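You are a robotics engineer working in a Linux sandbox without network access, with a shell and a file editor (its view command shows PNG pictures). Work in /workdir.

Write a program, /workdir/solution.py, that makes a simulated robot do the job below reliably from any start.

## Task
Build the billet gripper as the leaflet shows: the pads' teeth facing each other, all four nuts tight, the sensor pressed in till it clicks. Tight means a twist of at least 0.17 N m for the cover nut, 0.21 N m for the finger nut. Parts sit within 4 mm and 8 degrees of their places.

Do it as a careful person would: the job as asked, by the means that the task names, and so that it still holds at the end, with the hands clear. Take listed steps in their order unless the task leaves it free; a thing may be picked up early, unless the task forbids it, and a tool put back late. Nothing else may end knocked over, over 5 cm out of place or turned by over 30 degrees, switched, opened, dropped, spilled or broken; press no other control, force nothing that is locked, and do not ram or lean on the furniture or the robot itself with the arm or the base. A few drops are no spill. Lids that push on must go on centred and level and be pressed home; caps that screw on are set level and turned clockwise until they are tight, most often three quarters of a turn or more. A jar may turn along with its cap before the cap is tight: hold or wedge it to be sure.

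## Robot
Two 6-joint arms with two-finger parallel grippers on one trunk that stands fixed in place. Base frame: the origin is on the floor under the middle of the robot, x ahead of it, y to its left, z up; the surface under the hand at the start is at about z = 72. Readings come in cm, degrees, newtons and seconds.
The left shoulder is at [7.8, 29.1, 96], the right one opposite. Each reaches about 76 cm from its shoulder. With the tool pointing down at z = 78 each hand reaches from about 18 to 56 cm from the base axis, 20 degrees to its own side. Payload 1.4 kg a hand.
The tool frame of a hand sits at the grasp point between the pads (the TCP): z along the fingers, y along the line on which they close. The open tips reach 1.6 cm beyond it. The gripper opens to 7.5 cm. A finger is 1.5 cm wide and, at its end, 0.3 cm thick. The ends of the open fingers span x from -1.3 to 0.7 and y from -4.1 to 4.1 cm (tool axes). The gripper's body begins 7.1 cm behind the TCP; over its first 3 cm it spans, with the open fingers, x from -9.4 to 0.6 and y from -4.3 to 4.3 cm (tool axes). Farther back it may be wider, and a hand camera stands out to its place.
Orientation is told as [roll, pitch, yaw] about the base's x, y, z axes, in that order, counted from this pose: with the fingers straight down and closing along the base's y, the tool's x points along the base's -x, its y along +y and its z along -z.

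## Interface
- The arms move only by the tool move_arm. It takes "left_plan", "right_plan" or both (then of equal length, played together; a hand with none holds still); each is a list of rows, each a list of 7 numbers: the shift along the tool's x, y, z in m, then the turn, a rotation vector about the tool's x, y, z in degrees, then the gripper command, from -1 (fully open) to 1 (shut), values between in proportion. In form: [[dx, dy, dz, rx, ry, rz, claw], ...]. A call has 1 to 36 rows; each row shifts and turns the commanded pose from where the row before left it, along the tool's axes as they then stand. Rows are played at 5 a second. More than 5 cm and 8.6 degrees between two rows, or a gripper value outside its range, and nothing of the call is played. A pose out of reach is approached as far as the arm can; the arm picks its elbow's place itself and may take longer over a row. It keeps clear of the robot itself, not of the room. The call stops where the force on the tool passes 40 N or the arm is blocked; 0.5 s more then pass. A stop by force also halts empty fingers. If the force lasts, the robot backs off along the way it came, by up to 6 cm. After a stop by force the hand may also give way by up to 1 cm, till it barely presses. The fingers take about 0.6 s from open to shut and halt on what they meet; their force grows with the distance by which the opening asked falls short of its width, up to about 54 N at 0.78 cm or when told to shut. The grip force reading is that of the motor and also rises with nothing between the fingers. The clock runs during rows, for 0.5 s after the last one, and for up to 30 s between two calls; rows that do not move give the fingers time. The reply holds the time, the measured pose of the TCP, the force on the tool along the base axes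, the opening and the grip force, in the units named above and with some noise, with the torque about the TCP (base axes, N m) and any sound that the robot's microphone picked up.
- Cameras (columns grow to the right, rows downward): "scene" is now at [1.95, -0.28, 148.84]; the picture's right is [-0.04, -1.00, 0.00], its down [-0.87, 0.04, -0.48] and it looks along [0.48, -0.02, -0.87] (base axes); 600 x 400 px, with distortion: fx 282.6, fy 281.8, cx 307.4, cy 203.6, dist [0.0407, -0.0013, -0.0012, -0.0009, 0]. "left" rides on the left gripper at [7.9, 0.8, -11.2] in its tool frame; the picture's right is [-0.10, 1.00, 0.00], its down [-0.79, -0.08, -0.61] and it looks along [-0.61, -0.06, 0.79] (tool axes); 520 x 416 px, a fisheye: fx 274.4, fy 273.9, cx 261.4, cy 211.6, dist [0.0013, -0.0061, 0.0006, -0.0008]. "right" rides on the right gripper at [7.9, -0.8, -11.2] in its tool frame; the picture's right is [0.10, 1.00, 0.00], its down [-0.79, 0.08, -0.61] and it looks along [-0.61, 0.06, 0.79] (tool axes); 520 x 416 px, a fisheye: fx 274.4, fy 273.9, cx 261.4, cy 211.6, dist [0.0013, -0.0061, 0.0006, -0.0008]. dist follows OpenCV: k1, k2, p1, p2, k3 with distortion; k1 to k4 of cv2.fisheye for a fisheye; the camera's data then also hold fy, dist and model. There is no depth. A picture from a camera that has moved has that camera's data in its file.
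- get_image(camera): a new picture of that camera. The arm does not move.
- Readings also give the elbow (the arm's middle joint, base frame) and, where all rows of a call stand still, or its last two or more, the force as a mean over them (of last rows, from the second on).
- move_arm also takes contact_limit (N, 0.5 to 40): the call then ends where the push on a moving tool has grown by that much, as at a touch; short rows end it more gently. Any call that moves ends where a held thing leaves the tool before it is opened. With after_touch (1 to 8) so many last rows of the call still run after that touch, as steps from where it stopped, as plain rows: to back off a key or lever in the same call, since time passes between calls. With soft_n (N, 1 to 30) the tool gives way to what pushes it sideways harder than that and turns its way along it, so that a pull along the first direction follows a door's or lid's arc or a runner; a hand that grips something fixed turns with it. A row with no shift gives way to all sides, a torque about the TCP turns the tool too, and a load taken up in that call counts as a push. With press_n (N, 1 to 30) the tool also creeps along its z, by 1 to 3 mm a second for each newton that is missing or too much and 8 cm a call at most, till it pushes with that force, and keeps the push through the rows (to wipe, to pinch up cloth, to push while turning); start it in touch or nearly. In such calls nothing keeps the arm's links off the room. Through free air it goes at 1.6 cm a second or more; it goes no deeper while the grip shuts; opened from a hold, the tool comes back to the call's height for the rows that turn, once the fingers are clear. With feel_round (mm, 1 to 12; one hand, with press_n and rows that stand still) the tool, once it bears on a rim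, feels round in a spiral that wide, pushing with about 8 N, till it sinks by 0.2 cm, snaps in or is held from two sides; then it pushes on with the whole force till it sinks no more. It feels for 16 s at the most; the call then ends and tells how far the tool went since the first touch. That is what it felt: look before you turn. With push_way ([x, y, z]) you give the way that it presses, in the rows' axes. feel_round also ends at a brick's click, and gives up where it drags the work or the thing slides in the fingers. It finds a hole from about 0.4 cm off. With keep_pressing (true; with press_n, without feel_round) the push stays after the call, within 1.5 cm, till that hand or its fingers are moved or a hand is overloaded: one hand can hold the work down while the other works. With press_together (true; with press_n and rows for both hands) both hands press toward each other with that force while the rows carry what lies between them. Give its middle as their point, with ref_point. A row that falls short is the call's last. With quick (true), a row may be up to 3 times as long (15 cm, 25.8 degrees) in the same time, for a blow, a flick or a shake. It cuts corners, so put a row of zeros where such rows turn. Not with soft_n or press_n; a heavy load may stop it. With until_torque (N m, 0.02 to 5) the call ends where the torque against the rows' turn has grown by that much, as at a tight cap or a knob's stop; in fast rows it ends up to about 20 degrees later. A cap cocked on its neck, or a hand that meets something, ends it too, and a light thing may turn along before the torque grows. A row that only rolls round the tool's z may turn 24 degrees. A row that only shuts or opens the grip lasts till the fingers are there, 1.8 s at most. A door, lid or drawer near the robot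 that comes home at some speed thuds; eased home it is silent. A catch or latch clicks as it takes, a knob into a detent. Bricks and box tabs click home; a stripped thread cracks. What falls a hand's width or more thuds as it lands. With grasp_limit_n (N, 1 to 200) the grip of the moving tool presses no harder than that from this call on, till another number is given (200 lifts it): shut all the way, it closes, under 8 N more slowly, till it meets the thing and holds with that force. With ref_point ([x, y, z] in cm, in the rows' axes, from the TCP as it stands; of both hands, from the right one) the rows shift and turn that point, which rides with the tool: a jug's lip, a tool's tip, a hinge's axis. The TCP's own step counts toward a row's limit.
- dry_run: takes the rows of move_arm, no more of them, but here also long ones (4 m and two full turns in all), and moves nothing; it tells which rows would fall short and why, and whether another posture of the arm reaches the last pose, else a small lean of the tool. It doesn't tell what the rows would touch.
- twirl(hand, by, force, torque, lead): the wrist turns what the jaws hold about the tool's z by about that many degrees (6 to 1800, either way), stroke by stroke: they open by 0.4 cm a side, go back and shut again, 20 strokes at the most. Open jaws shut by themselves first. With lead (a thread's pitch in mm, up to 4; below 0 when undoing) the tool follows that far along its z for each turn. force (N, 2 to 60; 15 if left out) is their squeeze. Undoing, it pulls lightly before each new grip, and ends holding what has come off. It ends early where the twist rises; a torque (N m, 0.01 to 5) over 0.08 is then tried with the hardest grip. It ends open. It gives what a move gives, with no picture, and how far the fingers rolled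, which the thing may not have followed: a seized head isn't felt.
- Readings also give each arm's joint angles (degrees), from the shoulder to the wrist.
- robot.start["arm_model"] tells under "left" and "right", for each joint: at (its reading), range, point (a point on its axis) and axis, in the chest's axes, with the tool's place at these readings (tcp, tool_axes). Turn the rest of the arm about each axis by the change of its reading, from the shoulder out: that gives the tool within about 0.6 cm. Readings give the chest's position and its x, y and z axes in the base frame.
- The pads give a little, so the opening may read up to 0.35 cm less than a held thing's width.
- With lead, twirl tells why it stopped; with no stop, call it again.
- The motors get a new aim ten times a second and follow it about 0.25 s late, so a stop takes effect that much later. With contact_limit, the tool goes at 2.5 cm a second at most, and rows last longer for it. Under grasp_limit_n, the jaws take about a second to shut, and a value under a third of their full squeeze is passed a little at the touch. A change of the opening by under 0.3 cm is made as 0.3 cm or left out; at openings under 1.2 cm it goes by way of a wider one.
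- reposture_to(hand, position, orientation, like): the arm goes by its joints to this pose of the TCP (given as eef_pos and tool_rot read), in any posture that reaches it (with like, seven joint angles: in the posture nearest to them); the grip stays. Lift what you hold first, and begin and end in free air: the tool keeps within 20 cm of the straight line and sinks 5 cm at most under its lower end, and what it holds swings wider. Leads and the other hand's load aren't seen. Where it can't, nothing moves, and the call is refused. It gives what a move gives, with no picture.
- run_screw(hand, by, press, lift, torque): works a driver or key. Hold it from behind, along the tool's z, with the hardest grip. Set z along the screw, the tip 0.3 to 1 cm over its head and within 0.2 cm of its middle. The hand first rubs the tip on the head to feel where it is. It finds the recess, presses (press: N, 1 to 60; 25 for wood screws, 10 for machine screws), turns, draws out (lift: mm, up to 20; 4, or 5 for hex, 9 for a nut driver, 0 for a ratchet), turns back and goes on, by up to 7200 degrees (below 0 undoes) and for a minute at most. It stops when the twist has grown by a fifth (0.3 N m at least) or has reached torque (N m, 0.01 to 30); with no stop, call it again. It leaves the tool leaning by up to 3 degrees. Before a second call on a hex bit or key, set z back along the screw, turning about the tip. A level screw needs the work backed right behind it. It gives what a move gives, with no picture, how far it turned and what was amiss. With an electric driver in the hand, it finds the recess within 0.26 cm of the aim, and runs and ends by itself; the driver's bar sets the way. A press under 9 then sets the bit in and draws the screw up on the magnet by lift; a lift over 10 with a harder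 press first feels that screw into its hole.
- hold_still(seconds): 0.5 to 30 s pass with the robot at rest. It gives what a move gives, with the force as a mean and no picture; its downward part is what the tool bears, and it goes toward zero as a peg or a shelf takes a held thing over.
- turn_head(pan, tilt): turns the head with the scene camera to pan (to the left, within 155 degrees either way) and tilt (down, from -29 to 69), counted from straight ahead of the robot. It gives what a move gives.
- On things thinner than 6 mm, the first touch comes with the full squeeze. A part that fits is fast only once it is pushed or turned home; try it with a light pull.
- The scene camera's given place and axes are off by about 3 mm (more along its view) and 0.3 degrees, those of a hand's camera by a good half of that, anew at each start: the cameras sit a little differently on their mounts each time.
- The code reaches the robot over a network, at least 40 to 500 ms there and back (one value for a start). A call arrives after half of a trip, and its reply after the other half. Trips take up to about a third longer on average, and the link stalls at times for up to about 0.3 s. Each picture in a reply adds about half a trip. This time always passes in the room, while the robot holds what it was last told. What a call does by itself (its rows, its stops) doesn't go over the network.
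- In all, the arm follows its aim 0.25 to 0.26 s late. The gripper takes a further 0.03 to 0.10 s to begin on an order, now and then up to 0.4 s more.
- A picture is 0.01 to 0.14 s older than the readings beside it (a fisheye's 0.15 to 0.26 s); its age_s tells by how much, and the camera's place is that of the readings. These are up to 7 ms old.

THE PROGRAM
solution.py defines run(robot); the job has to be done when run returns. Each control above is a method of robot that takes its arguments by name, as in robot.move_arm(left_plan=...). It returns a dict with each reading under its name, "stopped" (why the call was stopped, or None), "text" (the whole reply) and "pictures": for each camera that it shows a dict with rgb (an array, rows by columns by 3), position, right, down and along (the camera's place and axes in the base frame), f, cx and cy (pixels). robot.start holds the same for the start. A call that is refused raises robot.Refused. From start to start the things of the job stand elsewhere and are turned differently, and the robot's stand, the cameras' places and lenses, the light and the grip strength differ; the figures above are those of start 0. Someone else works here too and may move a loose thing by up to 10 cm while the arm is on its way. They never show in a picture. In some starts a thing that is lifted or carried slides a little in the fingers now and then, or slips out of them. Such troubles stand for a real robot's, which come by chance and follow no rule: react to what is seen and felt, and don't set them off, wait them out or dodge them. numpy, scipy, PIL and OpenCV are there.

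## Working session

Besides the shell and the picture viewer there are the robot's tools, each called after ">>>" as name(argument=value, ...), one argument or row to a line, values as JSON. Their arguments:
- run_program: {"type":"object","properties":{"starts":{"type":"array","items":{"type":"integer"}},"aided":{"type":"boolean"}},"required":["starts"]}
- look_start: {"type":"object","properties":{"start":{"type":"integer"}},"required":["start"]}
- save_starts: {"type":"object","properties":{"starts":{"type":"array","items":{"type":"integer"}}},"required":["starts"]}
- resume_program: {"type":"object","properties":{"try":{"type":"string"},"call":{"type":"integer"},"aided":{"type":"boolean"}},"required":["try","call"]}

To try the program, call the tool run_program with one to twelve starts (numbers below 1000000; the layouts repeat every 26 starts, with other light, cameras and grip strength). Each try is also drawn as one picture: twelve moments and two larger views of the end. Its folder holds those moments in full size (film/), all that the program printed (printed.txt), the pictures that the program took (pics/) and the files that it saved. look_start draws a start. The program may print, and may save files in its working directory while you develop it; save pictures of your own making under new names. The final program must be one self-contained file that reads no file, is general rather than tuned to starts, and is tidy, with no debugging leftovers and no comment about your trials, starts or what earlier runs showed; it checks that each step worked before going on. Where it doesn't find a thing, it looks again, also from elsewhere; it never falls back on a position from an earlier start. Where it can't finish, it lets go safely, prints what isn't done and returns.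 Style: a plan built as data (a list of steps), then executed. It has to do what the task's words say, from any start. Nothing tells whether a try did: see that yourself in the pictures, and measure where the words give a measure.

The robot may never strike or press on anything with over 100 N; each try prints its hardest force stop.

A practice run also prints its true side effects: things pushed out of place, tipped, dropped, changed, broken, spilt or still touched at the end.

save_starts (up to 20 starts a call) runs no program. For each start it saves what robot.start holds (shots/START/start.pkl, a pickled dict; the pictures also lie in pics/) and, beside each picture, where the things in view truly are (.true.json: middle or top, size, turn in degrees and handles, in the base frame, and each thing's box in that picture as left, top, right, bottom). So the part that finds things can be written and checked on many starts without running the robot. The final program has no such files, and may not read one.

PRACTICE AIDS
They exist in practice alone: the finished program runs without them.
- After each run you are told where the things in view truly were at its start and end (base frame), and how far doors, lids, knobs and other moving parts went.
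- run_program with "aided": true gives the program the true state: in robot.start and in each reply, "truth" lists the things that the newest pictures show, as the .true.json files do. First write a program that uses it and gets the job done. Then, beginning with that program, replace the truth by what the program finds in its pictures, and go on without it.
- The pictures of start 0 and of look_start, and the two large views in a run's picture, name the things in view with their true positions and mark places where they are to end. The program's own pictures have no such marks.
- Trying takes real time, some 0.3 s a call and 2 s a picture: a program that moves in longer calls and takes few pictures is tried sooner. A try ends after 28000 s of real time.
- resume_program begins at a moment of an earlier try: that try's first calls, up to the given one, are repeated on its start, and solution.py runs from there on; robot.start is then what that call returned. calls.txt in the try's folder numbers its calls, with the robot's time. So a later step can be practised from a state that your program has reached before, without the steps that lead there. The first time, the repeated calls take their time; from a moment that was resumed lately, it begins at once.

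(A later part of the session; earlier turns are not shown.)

```bash
cd /workdir; cat src/0*.py src/1_*.py src/2_*.py
```

```text
"""Builds the billet gripper as the leaflet shows.

The head camera finds the housing and the loose parts, the hand cameras measure them closely, and a
Kalman filter learns the errors of the arms from those pictures. Lengths are in cm, joint angles in
degrees, poses are 4x4 matrices in the base frame.
"""
from collections import namedtuple
from itertools import product

import cv2
import numpy as np
from scipy.spatial import ConvexHull
from scipy.spatial.transform import Rotation

TABLE = 72.0
UP = np.array([0.0, 0.0, 1.0])
RAD = np.pi / 180


def trace(*what):
    pass


class Trouble(Exception):
    """A step did not work out."""


# ---------------------------------------------------------------- rigid motions

def pose(place=(0, 0, 0), axes=np.eye(3)):
    T = np.eye(4)
    T[:3, :3], T[:3, 3] = axes, place
    return T


def shift(x=0.0, y=0.0, z=0.0):
    return pose((x, y, z))


def twist(v):
    """The pose that shifts by v[:3] and turns by the rotation vector v[3:]."""
    return pose(v[:3], cv2.Rodrigues(np.array(v[3:], float))[0])


def untwist(T):
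    return np.r_[T[:3, 3], Rotation.from_matrix(T[:3, :3]).as_rotvec()]


def turn(axis, degrees):
    c, s = np.cos(degrees * RAD), np.sin(degrees * RAD)
    i, j = {'x': (1, 2), 'y': (2, 0), 'z': (0, 1)}[axis]
    T = np.zeros((*np.shape(c), 4, 4)) + np.eye(4)
    T[..., i, i], T[..., i, j], T[..., j, i], T[..., j, j] = c, -s, s, c
    return T


def inverse(T):
    return pose(-T[:3, :3].T @ T[:3, 3], T[:3, :3].T)


def apply(T, points):
    return np.asarray(points, float) @ T[:3, :3].T + T[:3, 3]


def adjoint(T):
    A = np.zeros((6, 6))
    A[:3, :3] = A[3:, 3:] = T[:3, :3]
    A[:3, 3:] = np.cross(T[:3, 3], T[:3, :3].T).T
    return A


def gap(A, B):
    """Distance and angle in degrees between two poses."""
    v = untwist(inverse(A) @ B)
    return np.linalg.norm(v[:3]), np.linalg.norm(v[3:]) / RAD


def spread(*sigmas):
    """Covariance of a pose from three lengths and three angles in degrees."""
    return np.diag((np.array(sigmas, float) * [1, 1, 1, RAD, RAD, RAD]) ** 2)


def ramp(x, low, high):
    return np.clip((x - low) / (high - low), 0, 1)


# ---------------------------------------------------------------- kinematics

SIDES = {'left': 1.0, 'right': -1.0}
DOWN = turn('y', 180)
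LOWEST = np.array([-148.0, -88, 17, -88, 2, -118])
HIGHEST = np.array([173.0, 118, 175, 88, 178, 118])
UPPER, FORE, CROOK, WRIST = 26.4, np.hypot(24.5, 6.0), np.arctan2(6.0, 24.5), 7.404
TOOL = np.array([4.4, 0.0, 16.635])
STIFFNESS = np.array([80.0, 80, 80, 10, 10, 10]) * RAD
FRICTION = np.array([0.26, 0.11, 0.46, 0.4, 0.38, 0.38])
GEAR_LOSS = np.array([0, 0.1, 0, 0, 0, 0])


def shoulder(side):
    return np.array([6.01, 30 * side, 96.01])


def frames(side, q):
    """The frame after each joint, for one or many sets of joint angles."""
    q = np.moveaxis(q, -1, 0)
    base = pose(shoulder(side)) @ turn('z', -side * q[0])
    upper = base @ shift(2) @ turn('y', q[1])
    fore = upper @ shift(z=UPPER) @ turn('y', q[2])
    link = fore @ shift(-6, 0, 24.5) @ turn('y', q[3] - 180)
    wrist = link @ shift(z=-WRIST) @ turn('x', side * (q[4] - 90))
    return base, upper, fore, link, wrist, wrist @ turn('z', side * q[5])


def forward(side, q):
    return frames(side, q)[-1] @ DOWN @ pose(TOOL)


def chain(side, q):
    """The tool's pose, and a point on and the direction of each joint's axis."""
    all_frames = np.array(frames(side, q))
    signs = np.array([-side, 1, 1, 1, side, side])[:, None]
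    return all_frames[-1] @ DOWN @ pose(TOOL), all_frames[:, :3, 3], signs * all_frames[range(6), :3, [2, 1, 1, 1, 0, 2]]


def jacobian(side, q, point):
    """Shift of a point of the tool, and the tool's turn, for one degree of each joint."""
    tool, points, axes = chain(side, q)
    return np.vstack([np.cross(axes, apply(tool, point) - points).T, axes.T]) * RAD


def joints(side, T):
    """Joint angles for one or many tool poses; NaN where the arm is too short."""
    R = T[..., :3, :3]
    x, y, z = np.moveaxis(T[..., :3, 3] - R @ TOOL - shoulder(side), -1, 0)
    pan = np.arctan2(y, x)
    c, s = np.cos(pan)[..., None], np.sin(pan)[..., None]
    out, across = c * R[..., 0, :] + s * R[..., 1, :], c * R[..., 1, :] - s * R[..., 0, :]
    pitch = np.arctan2(-out[..., 2], -R[..., 2, 2])
    r, z = np.hypot(x, y) - 2 + WRIST * np.sin(pitch), z + WRIST * np.cos(pitch)
    k = (r * r + z * z - UPPER ** 2 - FORE ** 2) / (2 * UPPER * FORE)
    bend = np.arccos(np.where(np.abs(k) <= 1, k, np.nan))
    lift = np.arctan2(r, z) - np.arctan2(FORE * np.sin(bend), UPPER + FORE * np.cos(bend))
    lean, roll = np.arcsin(np.clip(across[..., 2], -1, 1)), np.arctan2(-across[..., 0], across[..., 1])
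    return np.stack([-side * pan, lift, bend + CROOK, pitch + np.pi - lift - bend - CROOK,
                     np.pi / 2 + side * lean, side * roll], -1) / RAD


def room(q):
    """Degrees left to the nearest joint limit; negative when out of reach."""
    return np.nan_to_num(np.minimum(q - LOWEST, HIGHEST - q).min(-1), nan=-90.0)


HULL = np.array([(x, k * y, z) for k in (1, -1) for x, y, z in (
    (0.7, 4.1, 1.6), (-0.5, 4.1, 1.6), (-4, 4.7, -1.5), (0.7, 4.7, -2), (0.7, 6.2, -5.5), (-4, 6.2, -5.5), (-9, 6.2, -6.3),
    (0.7, 2.4, -9.5), (-9.4, 2.4, -9.5), (-4.4, 3.6, -15), (-8, 0, -15), (-0.8, 0, -15), (4, 1, -11.5),
    (8.8, 1.5, -10.3), (10, 1.5, -12.1), (8.4, 1.5, -13.6))])


def from_body(tools):
    """The distance of a hand from the robot's shelf and shoulders, for one or many tool poses."""
    x, y, z = np.moveaxis(tools[..., :3, :3] @ HULL.T + tools[..., :3, 3:], -2, 0)
    shelf = np.array([x - 14.9, np.abs(y) - 42.8, np.abs(z - 82.1) - 3])
    column = np.array([np.hypot(x - 6.2, np.abs(y) - 30) - 4.4, np.abs(z - 89.6) - 9.7])
    return np.min([np.linalg.norm(np.maximum(d, 0), axis=0) + np.minimum(d.max(0), 0) for d in (shelf, column)], (0, -1))


def gravity_load(side, q):
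    """Rough torque of the arm's own weight on each joint, in N m."""
    tool, points, axes = chain(side, q)
    masses = ((1, (points[1] + points[2]) / 2, 1.3), (2, (points[2] + points[3]) / 2, 1.0),
              (3, (points[3] + points[4]) / 2, 0.45), (4, points[4], 0.4), (5, points[4] + 7 * tool[:3, 2], 0.75))
    load = np.zeros(6)
    for last, centre, mass in masses:
        load[:last + 1] += (axes * np.cross(centre - points, -UP)).sum(1)[:last + 1] * mass * 0.0981
    return load


def aim(place, heading, tilt):
    """Tool pose whose fingers lean from straight down towards the heading."""
    return pose(place) @ turn('z', heading) @ turn('y', -tilt) @ DOWN


# ---------------------------------------------------------------- shapes

Solid = namedtuple('Solid', 'corners planes colour marks')


def circle(x, y, r, z, n=12):
    a = np.arange(n) * 2 * np.pi / n
    return np.c_[x + r * np.cos(a), y + r * np.sin(a), np.full(n, z)]


def square(x0, x1, y0, y1, z):
    return np.array([(x0, y0, z), (x1, y0, z), (x1, y1, z), (x0, y1, z)], float)


class Shape:
    """A thing as coloured convex solids, with sample points on the edges that a camera can see."""

    def __init__(self, step=0.15):
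        self.step, self.solids, self.cones = step, [], []
        self.points, self.tangents, self.faces = np.zeros((0, 3)), np.zeros((0, 3)), np.zeros((0, 6))

    def add_edge(self, points, tangents, faces=np.zeros(6)):
        self.points = np.vstack([self.points, points])
        self.tangents = np.vstack([self.tangents, np.broadcast_to(tangents, points.shape)])
        self.faces = np.vstack([self.faces, np.tile(faces, (len(points), 1))])

    def line(self, a, b, faces=np.zeros(6)):
        """With the normals of its two faces, the line counts only where it is on the outline."""
        length = np.linalg.norm(b - a)
        n = max(1, round(length / self.step))
        self.add_edge(a + np.outer(np.arange(1, n + 1) / (n + 1), b - a), (b - a) / length, faces)

    def loop(self, corners, outline=0):
        for i, side in enumerate([(-1, 0), (0, -1), (1, 0), (0, 1)]):
            self.line(corners[i], corners[i - 1], [*side, 0, 0, 0, outline])

    def ring(self, x, y, r, z):
        n = max(12, round(2 * np.pi * r / self.step))
        self.add_edge(circle(x, y, r, z, n), np.cross(UP, circle(0, 0, 1, 0, n)))

    def solid(self, colour, *corners):
        corners = np.vstack(corners)
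        self.solids.append(Solid(corners, np.unique(ConvexHull(corners).equations.round(5), axis=0), colour, []))

    def box(self, colour, x0, x1, y0, y1, z0, z1):
        foot, top = square(x0, x1, y0, y1, z0), square(x0, x1, y0, y1, z1)
        self.solid(colour, foot, top)
        self.loop(foot)
        self.loop(top)
        for a, b in zip(foot, top):
            self.line(a, b)

    def rod(self, colour, r, z0, z1, x=0.0, y=0.0, taper=0.0, rims='top foot'):
        self.solid(colour, circle(x, y, r, z0), circle(x, y, r - taper, z1))
        n = max(1, round((z1 - z0) / self.step))
        self.cones.append((x, y, r, taper / (z1 - z0), z0, (np.arange(n) + 0.5) / n * (z1 - z0)))
        if 'top' in rims:
            self.ring(x, y, r - taper, z1)
        if 'foot' in rims:
            self.ring(x, y, r, z0)

    def hole(self, x, y, r, z):
        self.ring(x, y, r, z)
        self.solids[-1].marks.append((circle(x, y, r, z), None))

    def window(self, corners, colour=None):
        self.loop(corners)
        self.solids[-1].marks.append((corners, colour))

    def corners(self):
        return np.vstack([solid.corners for solid in self.solids])

    def edges(self, eye):
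        """Points and directions of the fixed edges and of the round parts' outlines."""
        points, tangents = [self.points], [self.tangents]
        for x, y, r, slope, z0, z in self.cones:
            towards = np.arctan2(eye[1] - y, eye[0] - x)
            half = np.arccos(np.clip((r - slope * (eye[2] - z0)) / np.hypot(eye[0] - x, eye[1] - y), -1, 1))
            for a in (towards - half, towards + half):
                c, s = np.cos(a), np.sin(a)
                points.append(np.c_[x + (r - slope * z) * c, y + (r - slope * z) * s, z0 + z])
                tangents.append(np.tile(np.array([-slope * c, -slope * s, 1]) / np.hypot(1, slope), (len(z), 1)))
        return np.vstack(points), np.vstack(tangents)

    def holds(self, points):
        """Which points lie inside a solid, and not in one of its holes."""
        inside = np.zeros(len(points), bool)
        for solid in self.solids:
            within = (points @ solid.planes[:, :3].T + solid.planes[:, 3] < 0).all(1)
            for corners, _ in solid.marks:
                within &= ((points < corners.min(0)) | (points > corners.max(0)))[:, :2].any(1)
            inside |= within
        return inside

    def hides(self, points, eye, grow=-0.015):
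        """Which points the solids cover, seen from the eye."""
        hidden = np.zeros(len(points), bool)
        for solid in self.solids:
            normals = solid.planes[:, :3].T
            rate = (eye - points) @ normals
            t = (grow - solid.planes[:, 3] - points @ normals) / np.where(np.abs(rate) < 1e-9, 1e-9, rate)
            hidden |= np.where(rate < 0, t, 0).max(1) < np.where(rate >= 0, t, 1).min(1)
        return hidden


def housing_shape():
    """x points to the back, y to the left; the label and the sensor's bracket are at the front."""
    s = Shape(0.3)
    foot, top = square(-5.5, 5.5, -12, 12, 0), square(-5.5, 5.5, -12, 12, 0.58)
    s.solid('teal', foot, top)
    s.loop(foot, -1)
    s.loop(top, 1)
    s.solid('metal', circle(0, 0, 4.1, 0.58), circle(0, 0, 4.1, 1.92))
    s.box('metal', -2.81, 2.81, -10, 10, 1.92, 6.46)
    s.window(square(-1.3, 1.3, -6.55, 6.55, 6.46), 'dark')
    s.loop(np.array([(-2.83, 2.99, 2.72), (-2.83, 9.05, 2.72), (-2.83, 9.05, 4.45), (-2.83, 2.99, 4.45)]))
    s.box('metal', -5.19, -2.81, -9.41, -7.02, 3.92, 5.84)
    s.hole(-4.09, -8.22, 0.63, 5.84)
    for y in (8.62, -8.62):
        s.rod('metal', 0.25, 6.46, 8.55, y=y, rims='top')
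    return s


def block_shape():
    s = Shape(0.2)
    s.box('white', -1.8, 1.8, -2.2, 2.2, 0, 2.15)
    s.hole(0, 0, 0.66, 2.15)
    return s


def piston_shape():
    s = Shape()
    s.rod('yellow', 1.25, 0, 1.5)
    s.rod('yellow', 1.25, 1.5, 3.5, taper=0.675, rims='')
    s.rod('yellow', 0.575, 3.5, 6.62, rims='')
    s.rod('yellow', 0.575, 6.62, 6.8, taper=0.1, rims='top')
    return s


def slider_shape():
    s = Shape()
    s.box('grey', -2.45, 2.45, -1.25, 1.25, 0, 1.85)
    s.box('grey', -1.37, 1.37, -1.05, 1.05, 1.85, 3.05)
    s.box('grey', -0.77, 0.77, -0.77, 0.77, 3.05, 4.35)
    s.rod('grey', 0.36, 4.35, 5.6, rims='top')
    return s


def cover_shape():
    s = Shape(0.25)
    s.box('grey', -10, 10, -2.8, 2.8, 0, 1)
    s.hole(0, 0, 0.69, 1)
    for side in (1, -1):
        s.hole(side * 8.61, 0, 0.36, 1)
        s.window(square(side * 3.95 - 1.66, side * 3.95 + 1.66, -1.19, 1.19, 1))
    return s


def finger_shape():
    s = Shape(0.2)
    s.box('blue', -1.39, 1.39, 2.41, 5.55, 0, 1.5)
    s.window(square(-0.86, 0.86, 3.1, 4.82, 1.5))
    s.box('blue', -1.08, 1.08, -1.72, 2.41, 0, 1.45)
    s.box('blue', -1.08, 1.08, -5.55, -1.72, 0, 0.55)
    for y in (-2.74, -4.65):
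        s.rod('grey', 0.23, 0.55, 1.7, y=y, rims='top')
    return s


def pad_shape():
    """The teeth face along x."""
    s = Shape()
    s.box('orange', -1.5, 1.18, -1.7, 1.7, 0, 1.6)
    for y in (0.955, -0.955):
        s.hole(-0.41, y, 0.28, 1.6)
    s.solid('dark', square(1.18, 1.5, -1.7, 1.7, 0), square(1.18, 1.5, -1.7, 1.7, 1.55))
    return s


def nut_shape(colour, r, height, bore):
    s = Shape()
    s.rod(colour, r, 0.38, height)
    s.hole(0, 0, bore, height)
    s.rod(colour, 0.735 * r, 0, 0.38, rims='foot')
    return s


def sensor_shape():
    """z runs from the end that goes into the bracket to the metal tip."""
    s = Shape(0.12)
    s.rod('green', 0.58, 0.05, 1.78)
    s.rod('grey', 0.83, 1.78, 2.15)
    s.rod('green', 0.69, 2.15, 4.32)
    s.rod('grey', 0.45, 4.32, 5.05)
    return s


FINGER_OUTLINE = np.array([(0.7, -6.3, 2.45), (0.7, -5.5, 2.45), (0.7, -3, 1.3), (0.7, -1, 0.7), (0.7, 1.1, 0.35),
                           (0.45, 1.6, 0.3), (-0.5, 1.6, 0.3), (-1.3, 0.9, 0.35), (-3.4, -1, 0.7),
                           (-5.6, -3, 1.3), (-8.4, -5.5, 2.45), (-9, -6.3, 2.45)])


def gripper_shape(opening):
    s = Shape()
    for side in (1, -1):
        for outline in (FINGER_OUTLINE[2:-2], FINGER_OUTLINE[[0, 1, 2, -3, -2, -1]]):
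            s.solid('dark', [(x, side * (opening / 2 + k * thick), z) for x, z, thick in outline for k in (0, 1)])
    s.solid('dark', square(-9.4, 0.7, -5.2, 5.2, -20), square(-9.4, 0.7, -5.2, 5.2, -6.3))
    return s


def fingertips_shape():
    """The outline of the wide open fingers as the hand's own camera sees it."""
    s = Shape(0.08)
    outline = np.array([(-5.6, 4.19, -3), (-3.4, 3.96, -1), (-1.3, 3.79, 0.9), (-0.45, 3.78, 1.6), (0.49, 3.78, 1.6),
                        (0.53, 4.03, 1.6), (0.7, 4.055, 1), (0.7, 4.37, -1), (0.7, 5.14, -3)])
    for line in (outline, outline * [1, -1, 1]):
        for a, b in zip(line, line[1:]):
            s.line(a, b)
    return s


def resting(shape, attitude):
    """The pose, over the origin, in which a shape with this attitude lies on z = 0."""
    corners = apply(attitude, shape.corners())
    return pose(np.r_[-(corners.min(0) + corners.max(0))[:2] / 2, -corners[:, 2].min()]) @ attitude


# A grip closes through a point of the thing, along its y turned by `across`, or along its z if `endwise`. A skewed grip lets
# the thing swing round as the jaws shut. `short` is how far over its seat it has to be let go; None: not for seating.
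Grip = namedtuple('Grip', 'point across width cost skew short endwise', defaults=(0, 0, 0, False))
ROUND = tuple(range(0, 360, 15))


def edge_grips(x, y, z, across, width, cost=4):
    """Grips to either side of the middle, for a thing at the limit of the reach."""
    return [Grip((side * x, side * y, z), across, width, cost, short=None) for side in (1, -1)]


class Kind:
    """A sort of thing: how it looks, the turns that leave it the same, how it can lie and be held."""

    def __init__(self, name, shape, count=1, spins=(0,), weight=0.0, attitudes=(np.eye(4),), grips=(), nose=(0, 0, 0), lean=0.2):
        self.name, self.shape, self.count, self.spins, self.grips = name, shape, count, spins, grips
        self.colour, self.nose, self.weight, self.lean = shape.solids[0].colour, nose, weight, lean
        self.rests = [resting(shape, attitude) for attitude in attitudes]
        corners = shape.corners()
        self.middle = (corners.min(0) + corners.max(0)) / 2
        self.size = np.ptp(corners, axis=0)

    def attitude(self, T):
        """The number of the rest that is nearest to this pose."""
        return int(np.argmax([max(rest[2, :3] @ (T @ turn('z', spin))[2, :3] for spin in self.spins) for rest in self.rests]))

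    def way_up(self, T):
        """The rests through which the thing can be rolled from this pose to the usual one."""
        k = self.attitude(T)
        return [rest for rest in self.rests[:k + 1] if abs(np.cross(rest[2, :3], self.rests[k][2, :3])[2]) < 0.1]

    def period(self, rest):
        """The turn about the vertical after which the thing looks the same again; 0 if it always does."""
        if abs(rest[2, 2]) < 0.99:
            return 360
        return 0 if self.spins == ROUND else 360 // len(self.spins)


FINGERTIPS = fingertips_shape()
HOUSING = Kind('housing', housing_shape())
BLOCK = Kind('block', block_shape(), spins=(0, 180))
PISTON = Kind('piston', piston_shape(), 1, ROUND, 1.4, [np.eye(4), turn('y', 97.7)], [Grip((0, 0, 5.4), 0, 1.1)])
SLIDER = Kind('slider', slider_shape(), 2, (0, 180), 2.5, [np.eye(4), turn('x', 90), turn('y', 90), turn('y', 119)], [
    Grip((0, 0, 3.05), 0, 2.1), Grip((0, 0, 3.05), 90, 2.74),
    *(Grip((0, 0, 5.2), across, 0.72, 2, short=None) for across in range(0, 180, 15))])
COVER = Kind('cover', cover_shape(), 1, (0, 180), 2.6, grips=[
    *(Grip((x, 0, 0.9), 0, 5.6, abs(x) / 2) for x in (0, -2, 2, -4, 4)), Grip((0, 0, 1.2), 90, 4.58, 6, short=0.8),
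    *edge_grips(6, 0, 1.05, 0, 5.6, 7), *edge_grips(7.5, 0, 1.05, 0, 5.6, 12)])
COVER_NUT = Kind('cover nut', nut_shape('dark', 1.165, 1.4, 0.33), 2, ROUND, 0.2, grips=[
    Grip((0, 0, 1.05), 0, 2.4), *edge_grips(0.6, 0, 1.25, 0, 2.4)])
FINGER = Kind('finger', finger_shape(), 2, weight=0.6, nose=(0, 3.96, 0), lean=5, grips=[
    Grip((0, 3.96, 0.95), 90, 2.78), Grip((0, 0.2, 0.95), 90, 2.16, short=None),
    *(Grip((0, 0.2, 0.95), 90, 2.16, 2 + abs(skew) / 20, skew, None) for skew in (-40, -20, 20, 40)),
    *(Grip((0, -2.74, 1.45), across, 0.46, 6, short=None) for across in (-30, 0, 30))])
FINGER_NUT = Kind('finger nut', nut_shape('yellow', 1.567, 1.5, 0.42), 2, ROUND, 0.3, grips=[
    Grip((0, 0, 1.05), 0, 3.2), *edge_grips(0.7, 0, 1.3, 0, 3.2)])
PAD = Kind('pad', pad_shape(), 2, weight=0.3, nose=(-0.41, 0, 0), grips=[
    Grip((0, 0, 1.0), 90, 3.0), Grip((-0.2, 0, 1.0), 0, 3.4, 0.3), *edge_grips(0, 1.4, 1.4, 90, 3.0), *edge_grips(1.2, 0, 1.4, 0, 3.4),
    *(Grip((0, 0, 1.0), side * across, 4.45, 3 + abs(across - 41) / 10, short=None) for across in (31, 41, 51) for side in (1, -1))])
SENSOR = Kind('sensor', sensor_shape(), 1, ROUND, 0.15, attitudes=[turn('y', 94)], lean=3, grips=[
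    Grip((0, 0, 3.3), 0, 1.42), *(Grip((0, 0, 3.3), 0, 1.42, 2 + abs(skew) / 20, skew, None) for skew in (-45, -25, 25, 45)),
    *(Grip((-0.35, y, 2.55), 0, 5.0, 5 + abs(skew) / 10, skew, None, True) for y in (0.4, -0.4) for skew in (-24, -12, 0, 12, 24))])
PARTS = (PISTON, SLIDER, COVER, COVER_NUT, FINGER, FINGER_NUT, PAD, SENSOR)
cat: 'src/0*.py': No such file or directory
```

```bash
cd /workdir; cat src/5_*.py
```

```text
# ---------------------------------------------------------------- obstacles and grasps

def hand_points():
    """Points on the hand as x, y, z and the side of the finger that carries them; those near the tips first."""
    tips, rest = [], []
    for a, b in zip(FINGER_OUTLINE, FINGER_OUTLINE[1:]):
        near = min(a[1], b[1]) >= -3
        for x, z, thick in np.linspace(a, b, 2 + int(np.hypot(*(b - a)[:2]) / (0.4 if near else 1.2)))[1:]:
            (tips if near else rest).extend((x, side * y, z, side) for side in (1, -1) for y in (0, thick))
    rest += [(x, y, -6.3, 0) for x in np.linspace(-9.4, 0.7, 7) for y in np.linspace(-5.2, 5.2, 7)]
    rest += [(x, y, -9.5, 0) for x in (-9.4, -4.4, 0.7) for y in (-5.2, 0, 5.2)]
    rest += [(x, y, z, 0) for z in (-12, -15, -18, -21) for x, y, _ in circle(-4.4, 0, 3.6, 0, 8)]
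    rest += [(x, y, z, 0) for x, z in ((8.8, -10.5), (7, -11.9), (10.1, -12.3), (8.4, -13.6)) for y in (-1.7, 0, 1.7)]
    rest += [(x, 0, -11.6, 0) for x in (1.5, 3, 4.5, 6)]
    return np.array(tips + rest), len(tips)


HAND, TIP_POINTS = hand_points()
SHELF = Shape()
SHELF.solid('dark', square(-15, 14.9, -42.8, 42.8, 79), square(-15, 14.9, -42.8, 42.8, 85))


class Obstacles:
    """A height map of what stands on the table."""

    CELL = 0.2

    def __init__(self, things, wall, level):
        self.heights = np.full((EXTENT * CELL / self.CELL).astype(int), level, np.float32)
        solids = [apply(thing.pose, solid.corners) for thing in things for solid in thing.kind.shape.solids]
        for corners in sorted(solids, key=lambda corners: corners[:, 2].max()):
            fill(self.heights, cells(corners, self.CELL), float(corners[:, 2].max()))
        for corners in wall:
            fill(self.heights, cells(corners, self.CELL), float(corners[:, 2].max()))
        self.grown = {}

    def above(self, points, margin):
        """How far each point is over whatever lies within the margin of it."""
        if margin not in self.grown:
            self.grown[margin] = cv2.dilate(self.heights, disc(round(margin / self.CELL)))
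        i, j = np.moveaxis(np.clip(np.round(cells(points, self.CELL)).astype(int), 0, np.array(self.heights.shape) - 1), -1, 0)
        return points[..., 2] - self.grown[margin][i, j]

    def clearance(self, tools, openings, margin=0.2, carried=np.zeros((0, 3))):
        """The least height of the hand, and of what it carries, over the obstacles, for each tool pose."""
        R, p = np.swapaxes(tools[:, :3, :3], 1, 2), tools[:, None, :3, 3]
        points = HAND[:, :3] @ R + p + HAND[:, 3:] * R[:, None, 1] * np.reshape(openings, (-1, 1, 1)) / 2
        least = np.minimum(self.above(points[:, :TIP_POINTS], margin).min(1),
                           self.above(points[:, TIP_POINTS:], margin + 0.6).min(1) - 0.3)
        return np.minimum(least, self.above(carried @ R + p, margin).min(1, initial=99))


# `tool` is the tool's pose in the thing's frame before the jaws shut, `held` the same afterwards.
Grasp = namedtuple('Grasp', 'tool held span grip')
Stop = namedtuple('Stop', 'thing tool opening')
Carry = namedtuple('Carry', 'cost arm grasp source target final')


def tilt_of(tools):
    return np.arctan2(-tools[..., 2, 0], -tools[..., 2, 2]) / RAD


def level(tools):
    """Whether the jaws close along the level, with the fingers leaning no more than the hand's shape allows."""
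    return (np.abs(tools[..., 2, 1]) < 0.1) & (tilt_of(tools) > -41) & (tilt_of(tools) < 76)


def grasps(kind, rests=None):
    """All the ways to hold a thing in these rests that keep the fingertips off the table."""
    rests, options = rests or kind.rests[:1], []
    flips = (0,) if len(kind.spins) > 1 and all(rest[2, 2] > 0.99 for rest in rests) else (0, 180)
    for grip, flip, lean in product(kind.grips, flips, range(-180, 180, 5)):
        centred = pose(grip.point) @ turn('z', grip.across) @ turn('x', 90 * grip.endwise) @ aim((0, 0, 0), flip, lean) @ shift(z=-TIP)
        span, lifts = (grip.width + 2.4 * np.sin(abs(grip.skew) * RAD)) / np.cos(grip.skew * RAD), []
        for rest in rests:
            if not level(rest @ centred):
                continue
            lifts.append(max(0.14 - apply(rest @ centred, HAND[:TIP_POINTS, :3])[:, 2].min(), 0))
            held, pivot = inverse(rest) @ shift(z=lifts[-1]) @ rest @ centred, inverse(rest) @ pose(apply(rest, grip.point))
            fingers = apply(held, HAND[:, :3] + np.outer(HAND[:, 3], (0, grip.width / 2 + 0.1, 0)))
            if lifts[-1] < 0.9 and lifts[-1] not in lifts[:-1] and not kind.shape.holds(fingers).any():
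                options.append(Grasp(pivot @ turn('z', grip.skew) @ inverse(pivot) @ held, held, min(span, 5.9), grip))
    return options


def posture_cost(arm, tools, lift, stretch=2.0, ahead=0.0):
    """How awkward these tool poses are for an arm; infinite where they, or the poses above them, are out of reach.
    Close to the body, the pose above may lie so far ahead."""
    q = arm.joints_at(shift(z=lift) @ tools)
    left = np.minimum(arm.room_at(tools), np.max([arm.room_at(shift(x, 0, lift) @ tools) for x in {0, ahead}], 0))
    cost = ((tilt_of(tools) - 15) / 35) ** 2 + stretch * ramp(q[..., 2], 70, 25) ** 2 + ((q[..., 4] - 90) / 45) ** 2 \
        + (q[..., 5] / 130) ** 2 + 2 * ramp(left, 10, 2) ** 2
    return np.where(left > 2, cost, np.inf)


def site_costs(kind, sites, arm, options, obstacles, lift, seating=False):
    """For each pose of the thing and each grasp: the cost, the best equivalent pose's turn, and the jaws' opening."""
    loose = len(sites) == 1 and not seating
    spins = range(0, 360, 5) if kind.spins == ROUND and loose else kind.spins
    spins = turn('z', np.array(spins if abs(sites[0][2, 2]) > 0.9 else [0]))
    tools = np.array(sites)[:, None, None] @ spins @ np.array([grasp.tool for grasp in options])[:, None]
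    cost, todo = np.full(tools.shape[:3], np.inf), level(tools)
    cost[todo] = posture_cost(arm, tools[todo], lift, 4.0 if seating else 2.0, 1.5 * loose)
    if len(sites) > 1:
        cost[(cost > 4) | (cost > cost.min(2, keepdims=True))] = np.inf
    spans = np.broadcast_to(np.array([grasp.span for grasp in options])[:, None], cost.shape)
    openings, todo = np.zeros(cost.shape), np.isfinite(cost)
    todo[todo] = obstacles.clearance(shift(z=lift) @ tools[todo], spans[todo] + 1.6) > 0.1
    cost[~todo] = np.inf
    for slack, margin, extra in ((1.6, 0.6, 0), (1.6, 0.2, 0.4), (0.9, 0.2, 1.2), (0.45, 0, 2.0))[:3 + seating]:
        free = todo.copy()
        free[todo] = obstacles.clearance(tools[todo], spans[todo] + slack, margin) > 0.05
        cost[free] += extra
        openings[free] = spans[free] + slack
        todo &= ~free
    cost[todo] = np.inf
    best = cost.argmin(2)[..., None]
    return (np.take_along_axis(cost, best, 2)[..., 0] + [grasp.grip.cost / 2 for grasp in options],
            spins[best[..., 0]], np.take_along_axis(openings, best, 2)[..., 0])


def plan_carry(thing, seat, rise, relays, arms, obstacles, favourite=None, aside=False):
    """The first carry of the cheapest way to the seat, straight or by setting the thing down in between.
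    The relays are the poses in which it could be set down, in one list for each of its rests."""
    kind, source = thing.kind, thing.pose
    options = grasps(kind, kind.way_up(source))
    after = [grasp._replace(tool=grasp.held, span=grasp.grip.width) for grasp in options]
    starts = [site_costs(kind, [source], arm, options, obstacles, 2.5) for arm in arms]
    seated = [grasp._replace(tool=shift(z=grasp.grip.short or 0) @ grasp.tool) for grasp in after]
    ends = [site_costs(kind, [seat], arm, seated, obstacles, rise + 0.3, True) for arm in arms]
    direct = np.array([2 * end[0][0] for end in ends]) + [np.inf if grasp.grip.short is None else 0 for grasp in options]
    onward, via = direct, np.full(direct.shape, -1)
    if relays:
        stops = [[np.concatenate(parts) for parts in zip(*(site_costs(kind, sites, arm, after, obstacles, 3.0) for sites in relays))]
                 for arm in arms]
        costs, relays = np.array([stop[0] for stop in stops]), sum(relays, [])
        for _ in range(3):
            by_relay = costs + (costs + onward[:, None]).min((0, 2))[:, None] + 3
            via = np.where(by_relay.min(1) < direct, by_relay.argmin(1), -1)
            onward = np.minimum(direct, by_relay.min(1))
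        if aside:
            onward, via = by_relay.min(1), by_relay.argmin(1)
    total = np.array([start[0][0] - 0.7 * (arm is favourite) for start, arm in zip(starts, arms)]) + onward \
        + [2 * thing.missed.count(grasp.grip) for grasp in options]
    a, g = np.unravel_index(total.argmin(), total.shape)
    if not np.isfinite(total[a, g]):
        return None

    def stop(table, site, k, grasp):
        T = site @ table[1][k, g]
        return Stop(T, T @ grasp.tool, table[2][k, g])

    k = via[a, g]
    target = stop(ends[a], seat, 0, after[g]) if k < 0 else stop(stops[a], relays[k], k, after[g])
    return Carry(total[a, g], arms[a], options[g], stop(starts[a], source, 0, options[g]), target, k < 0)
```

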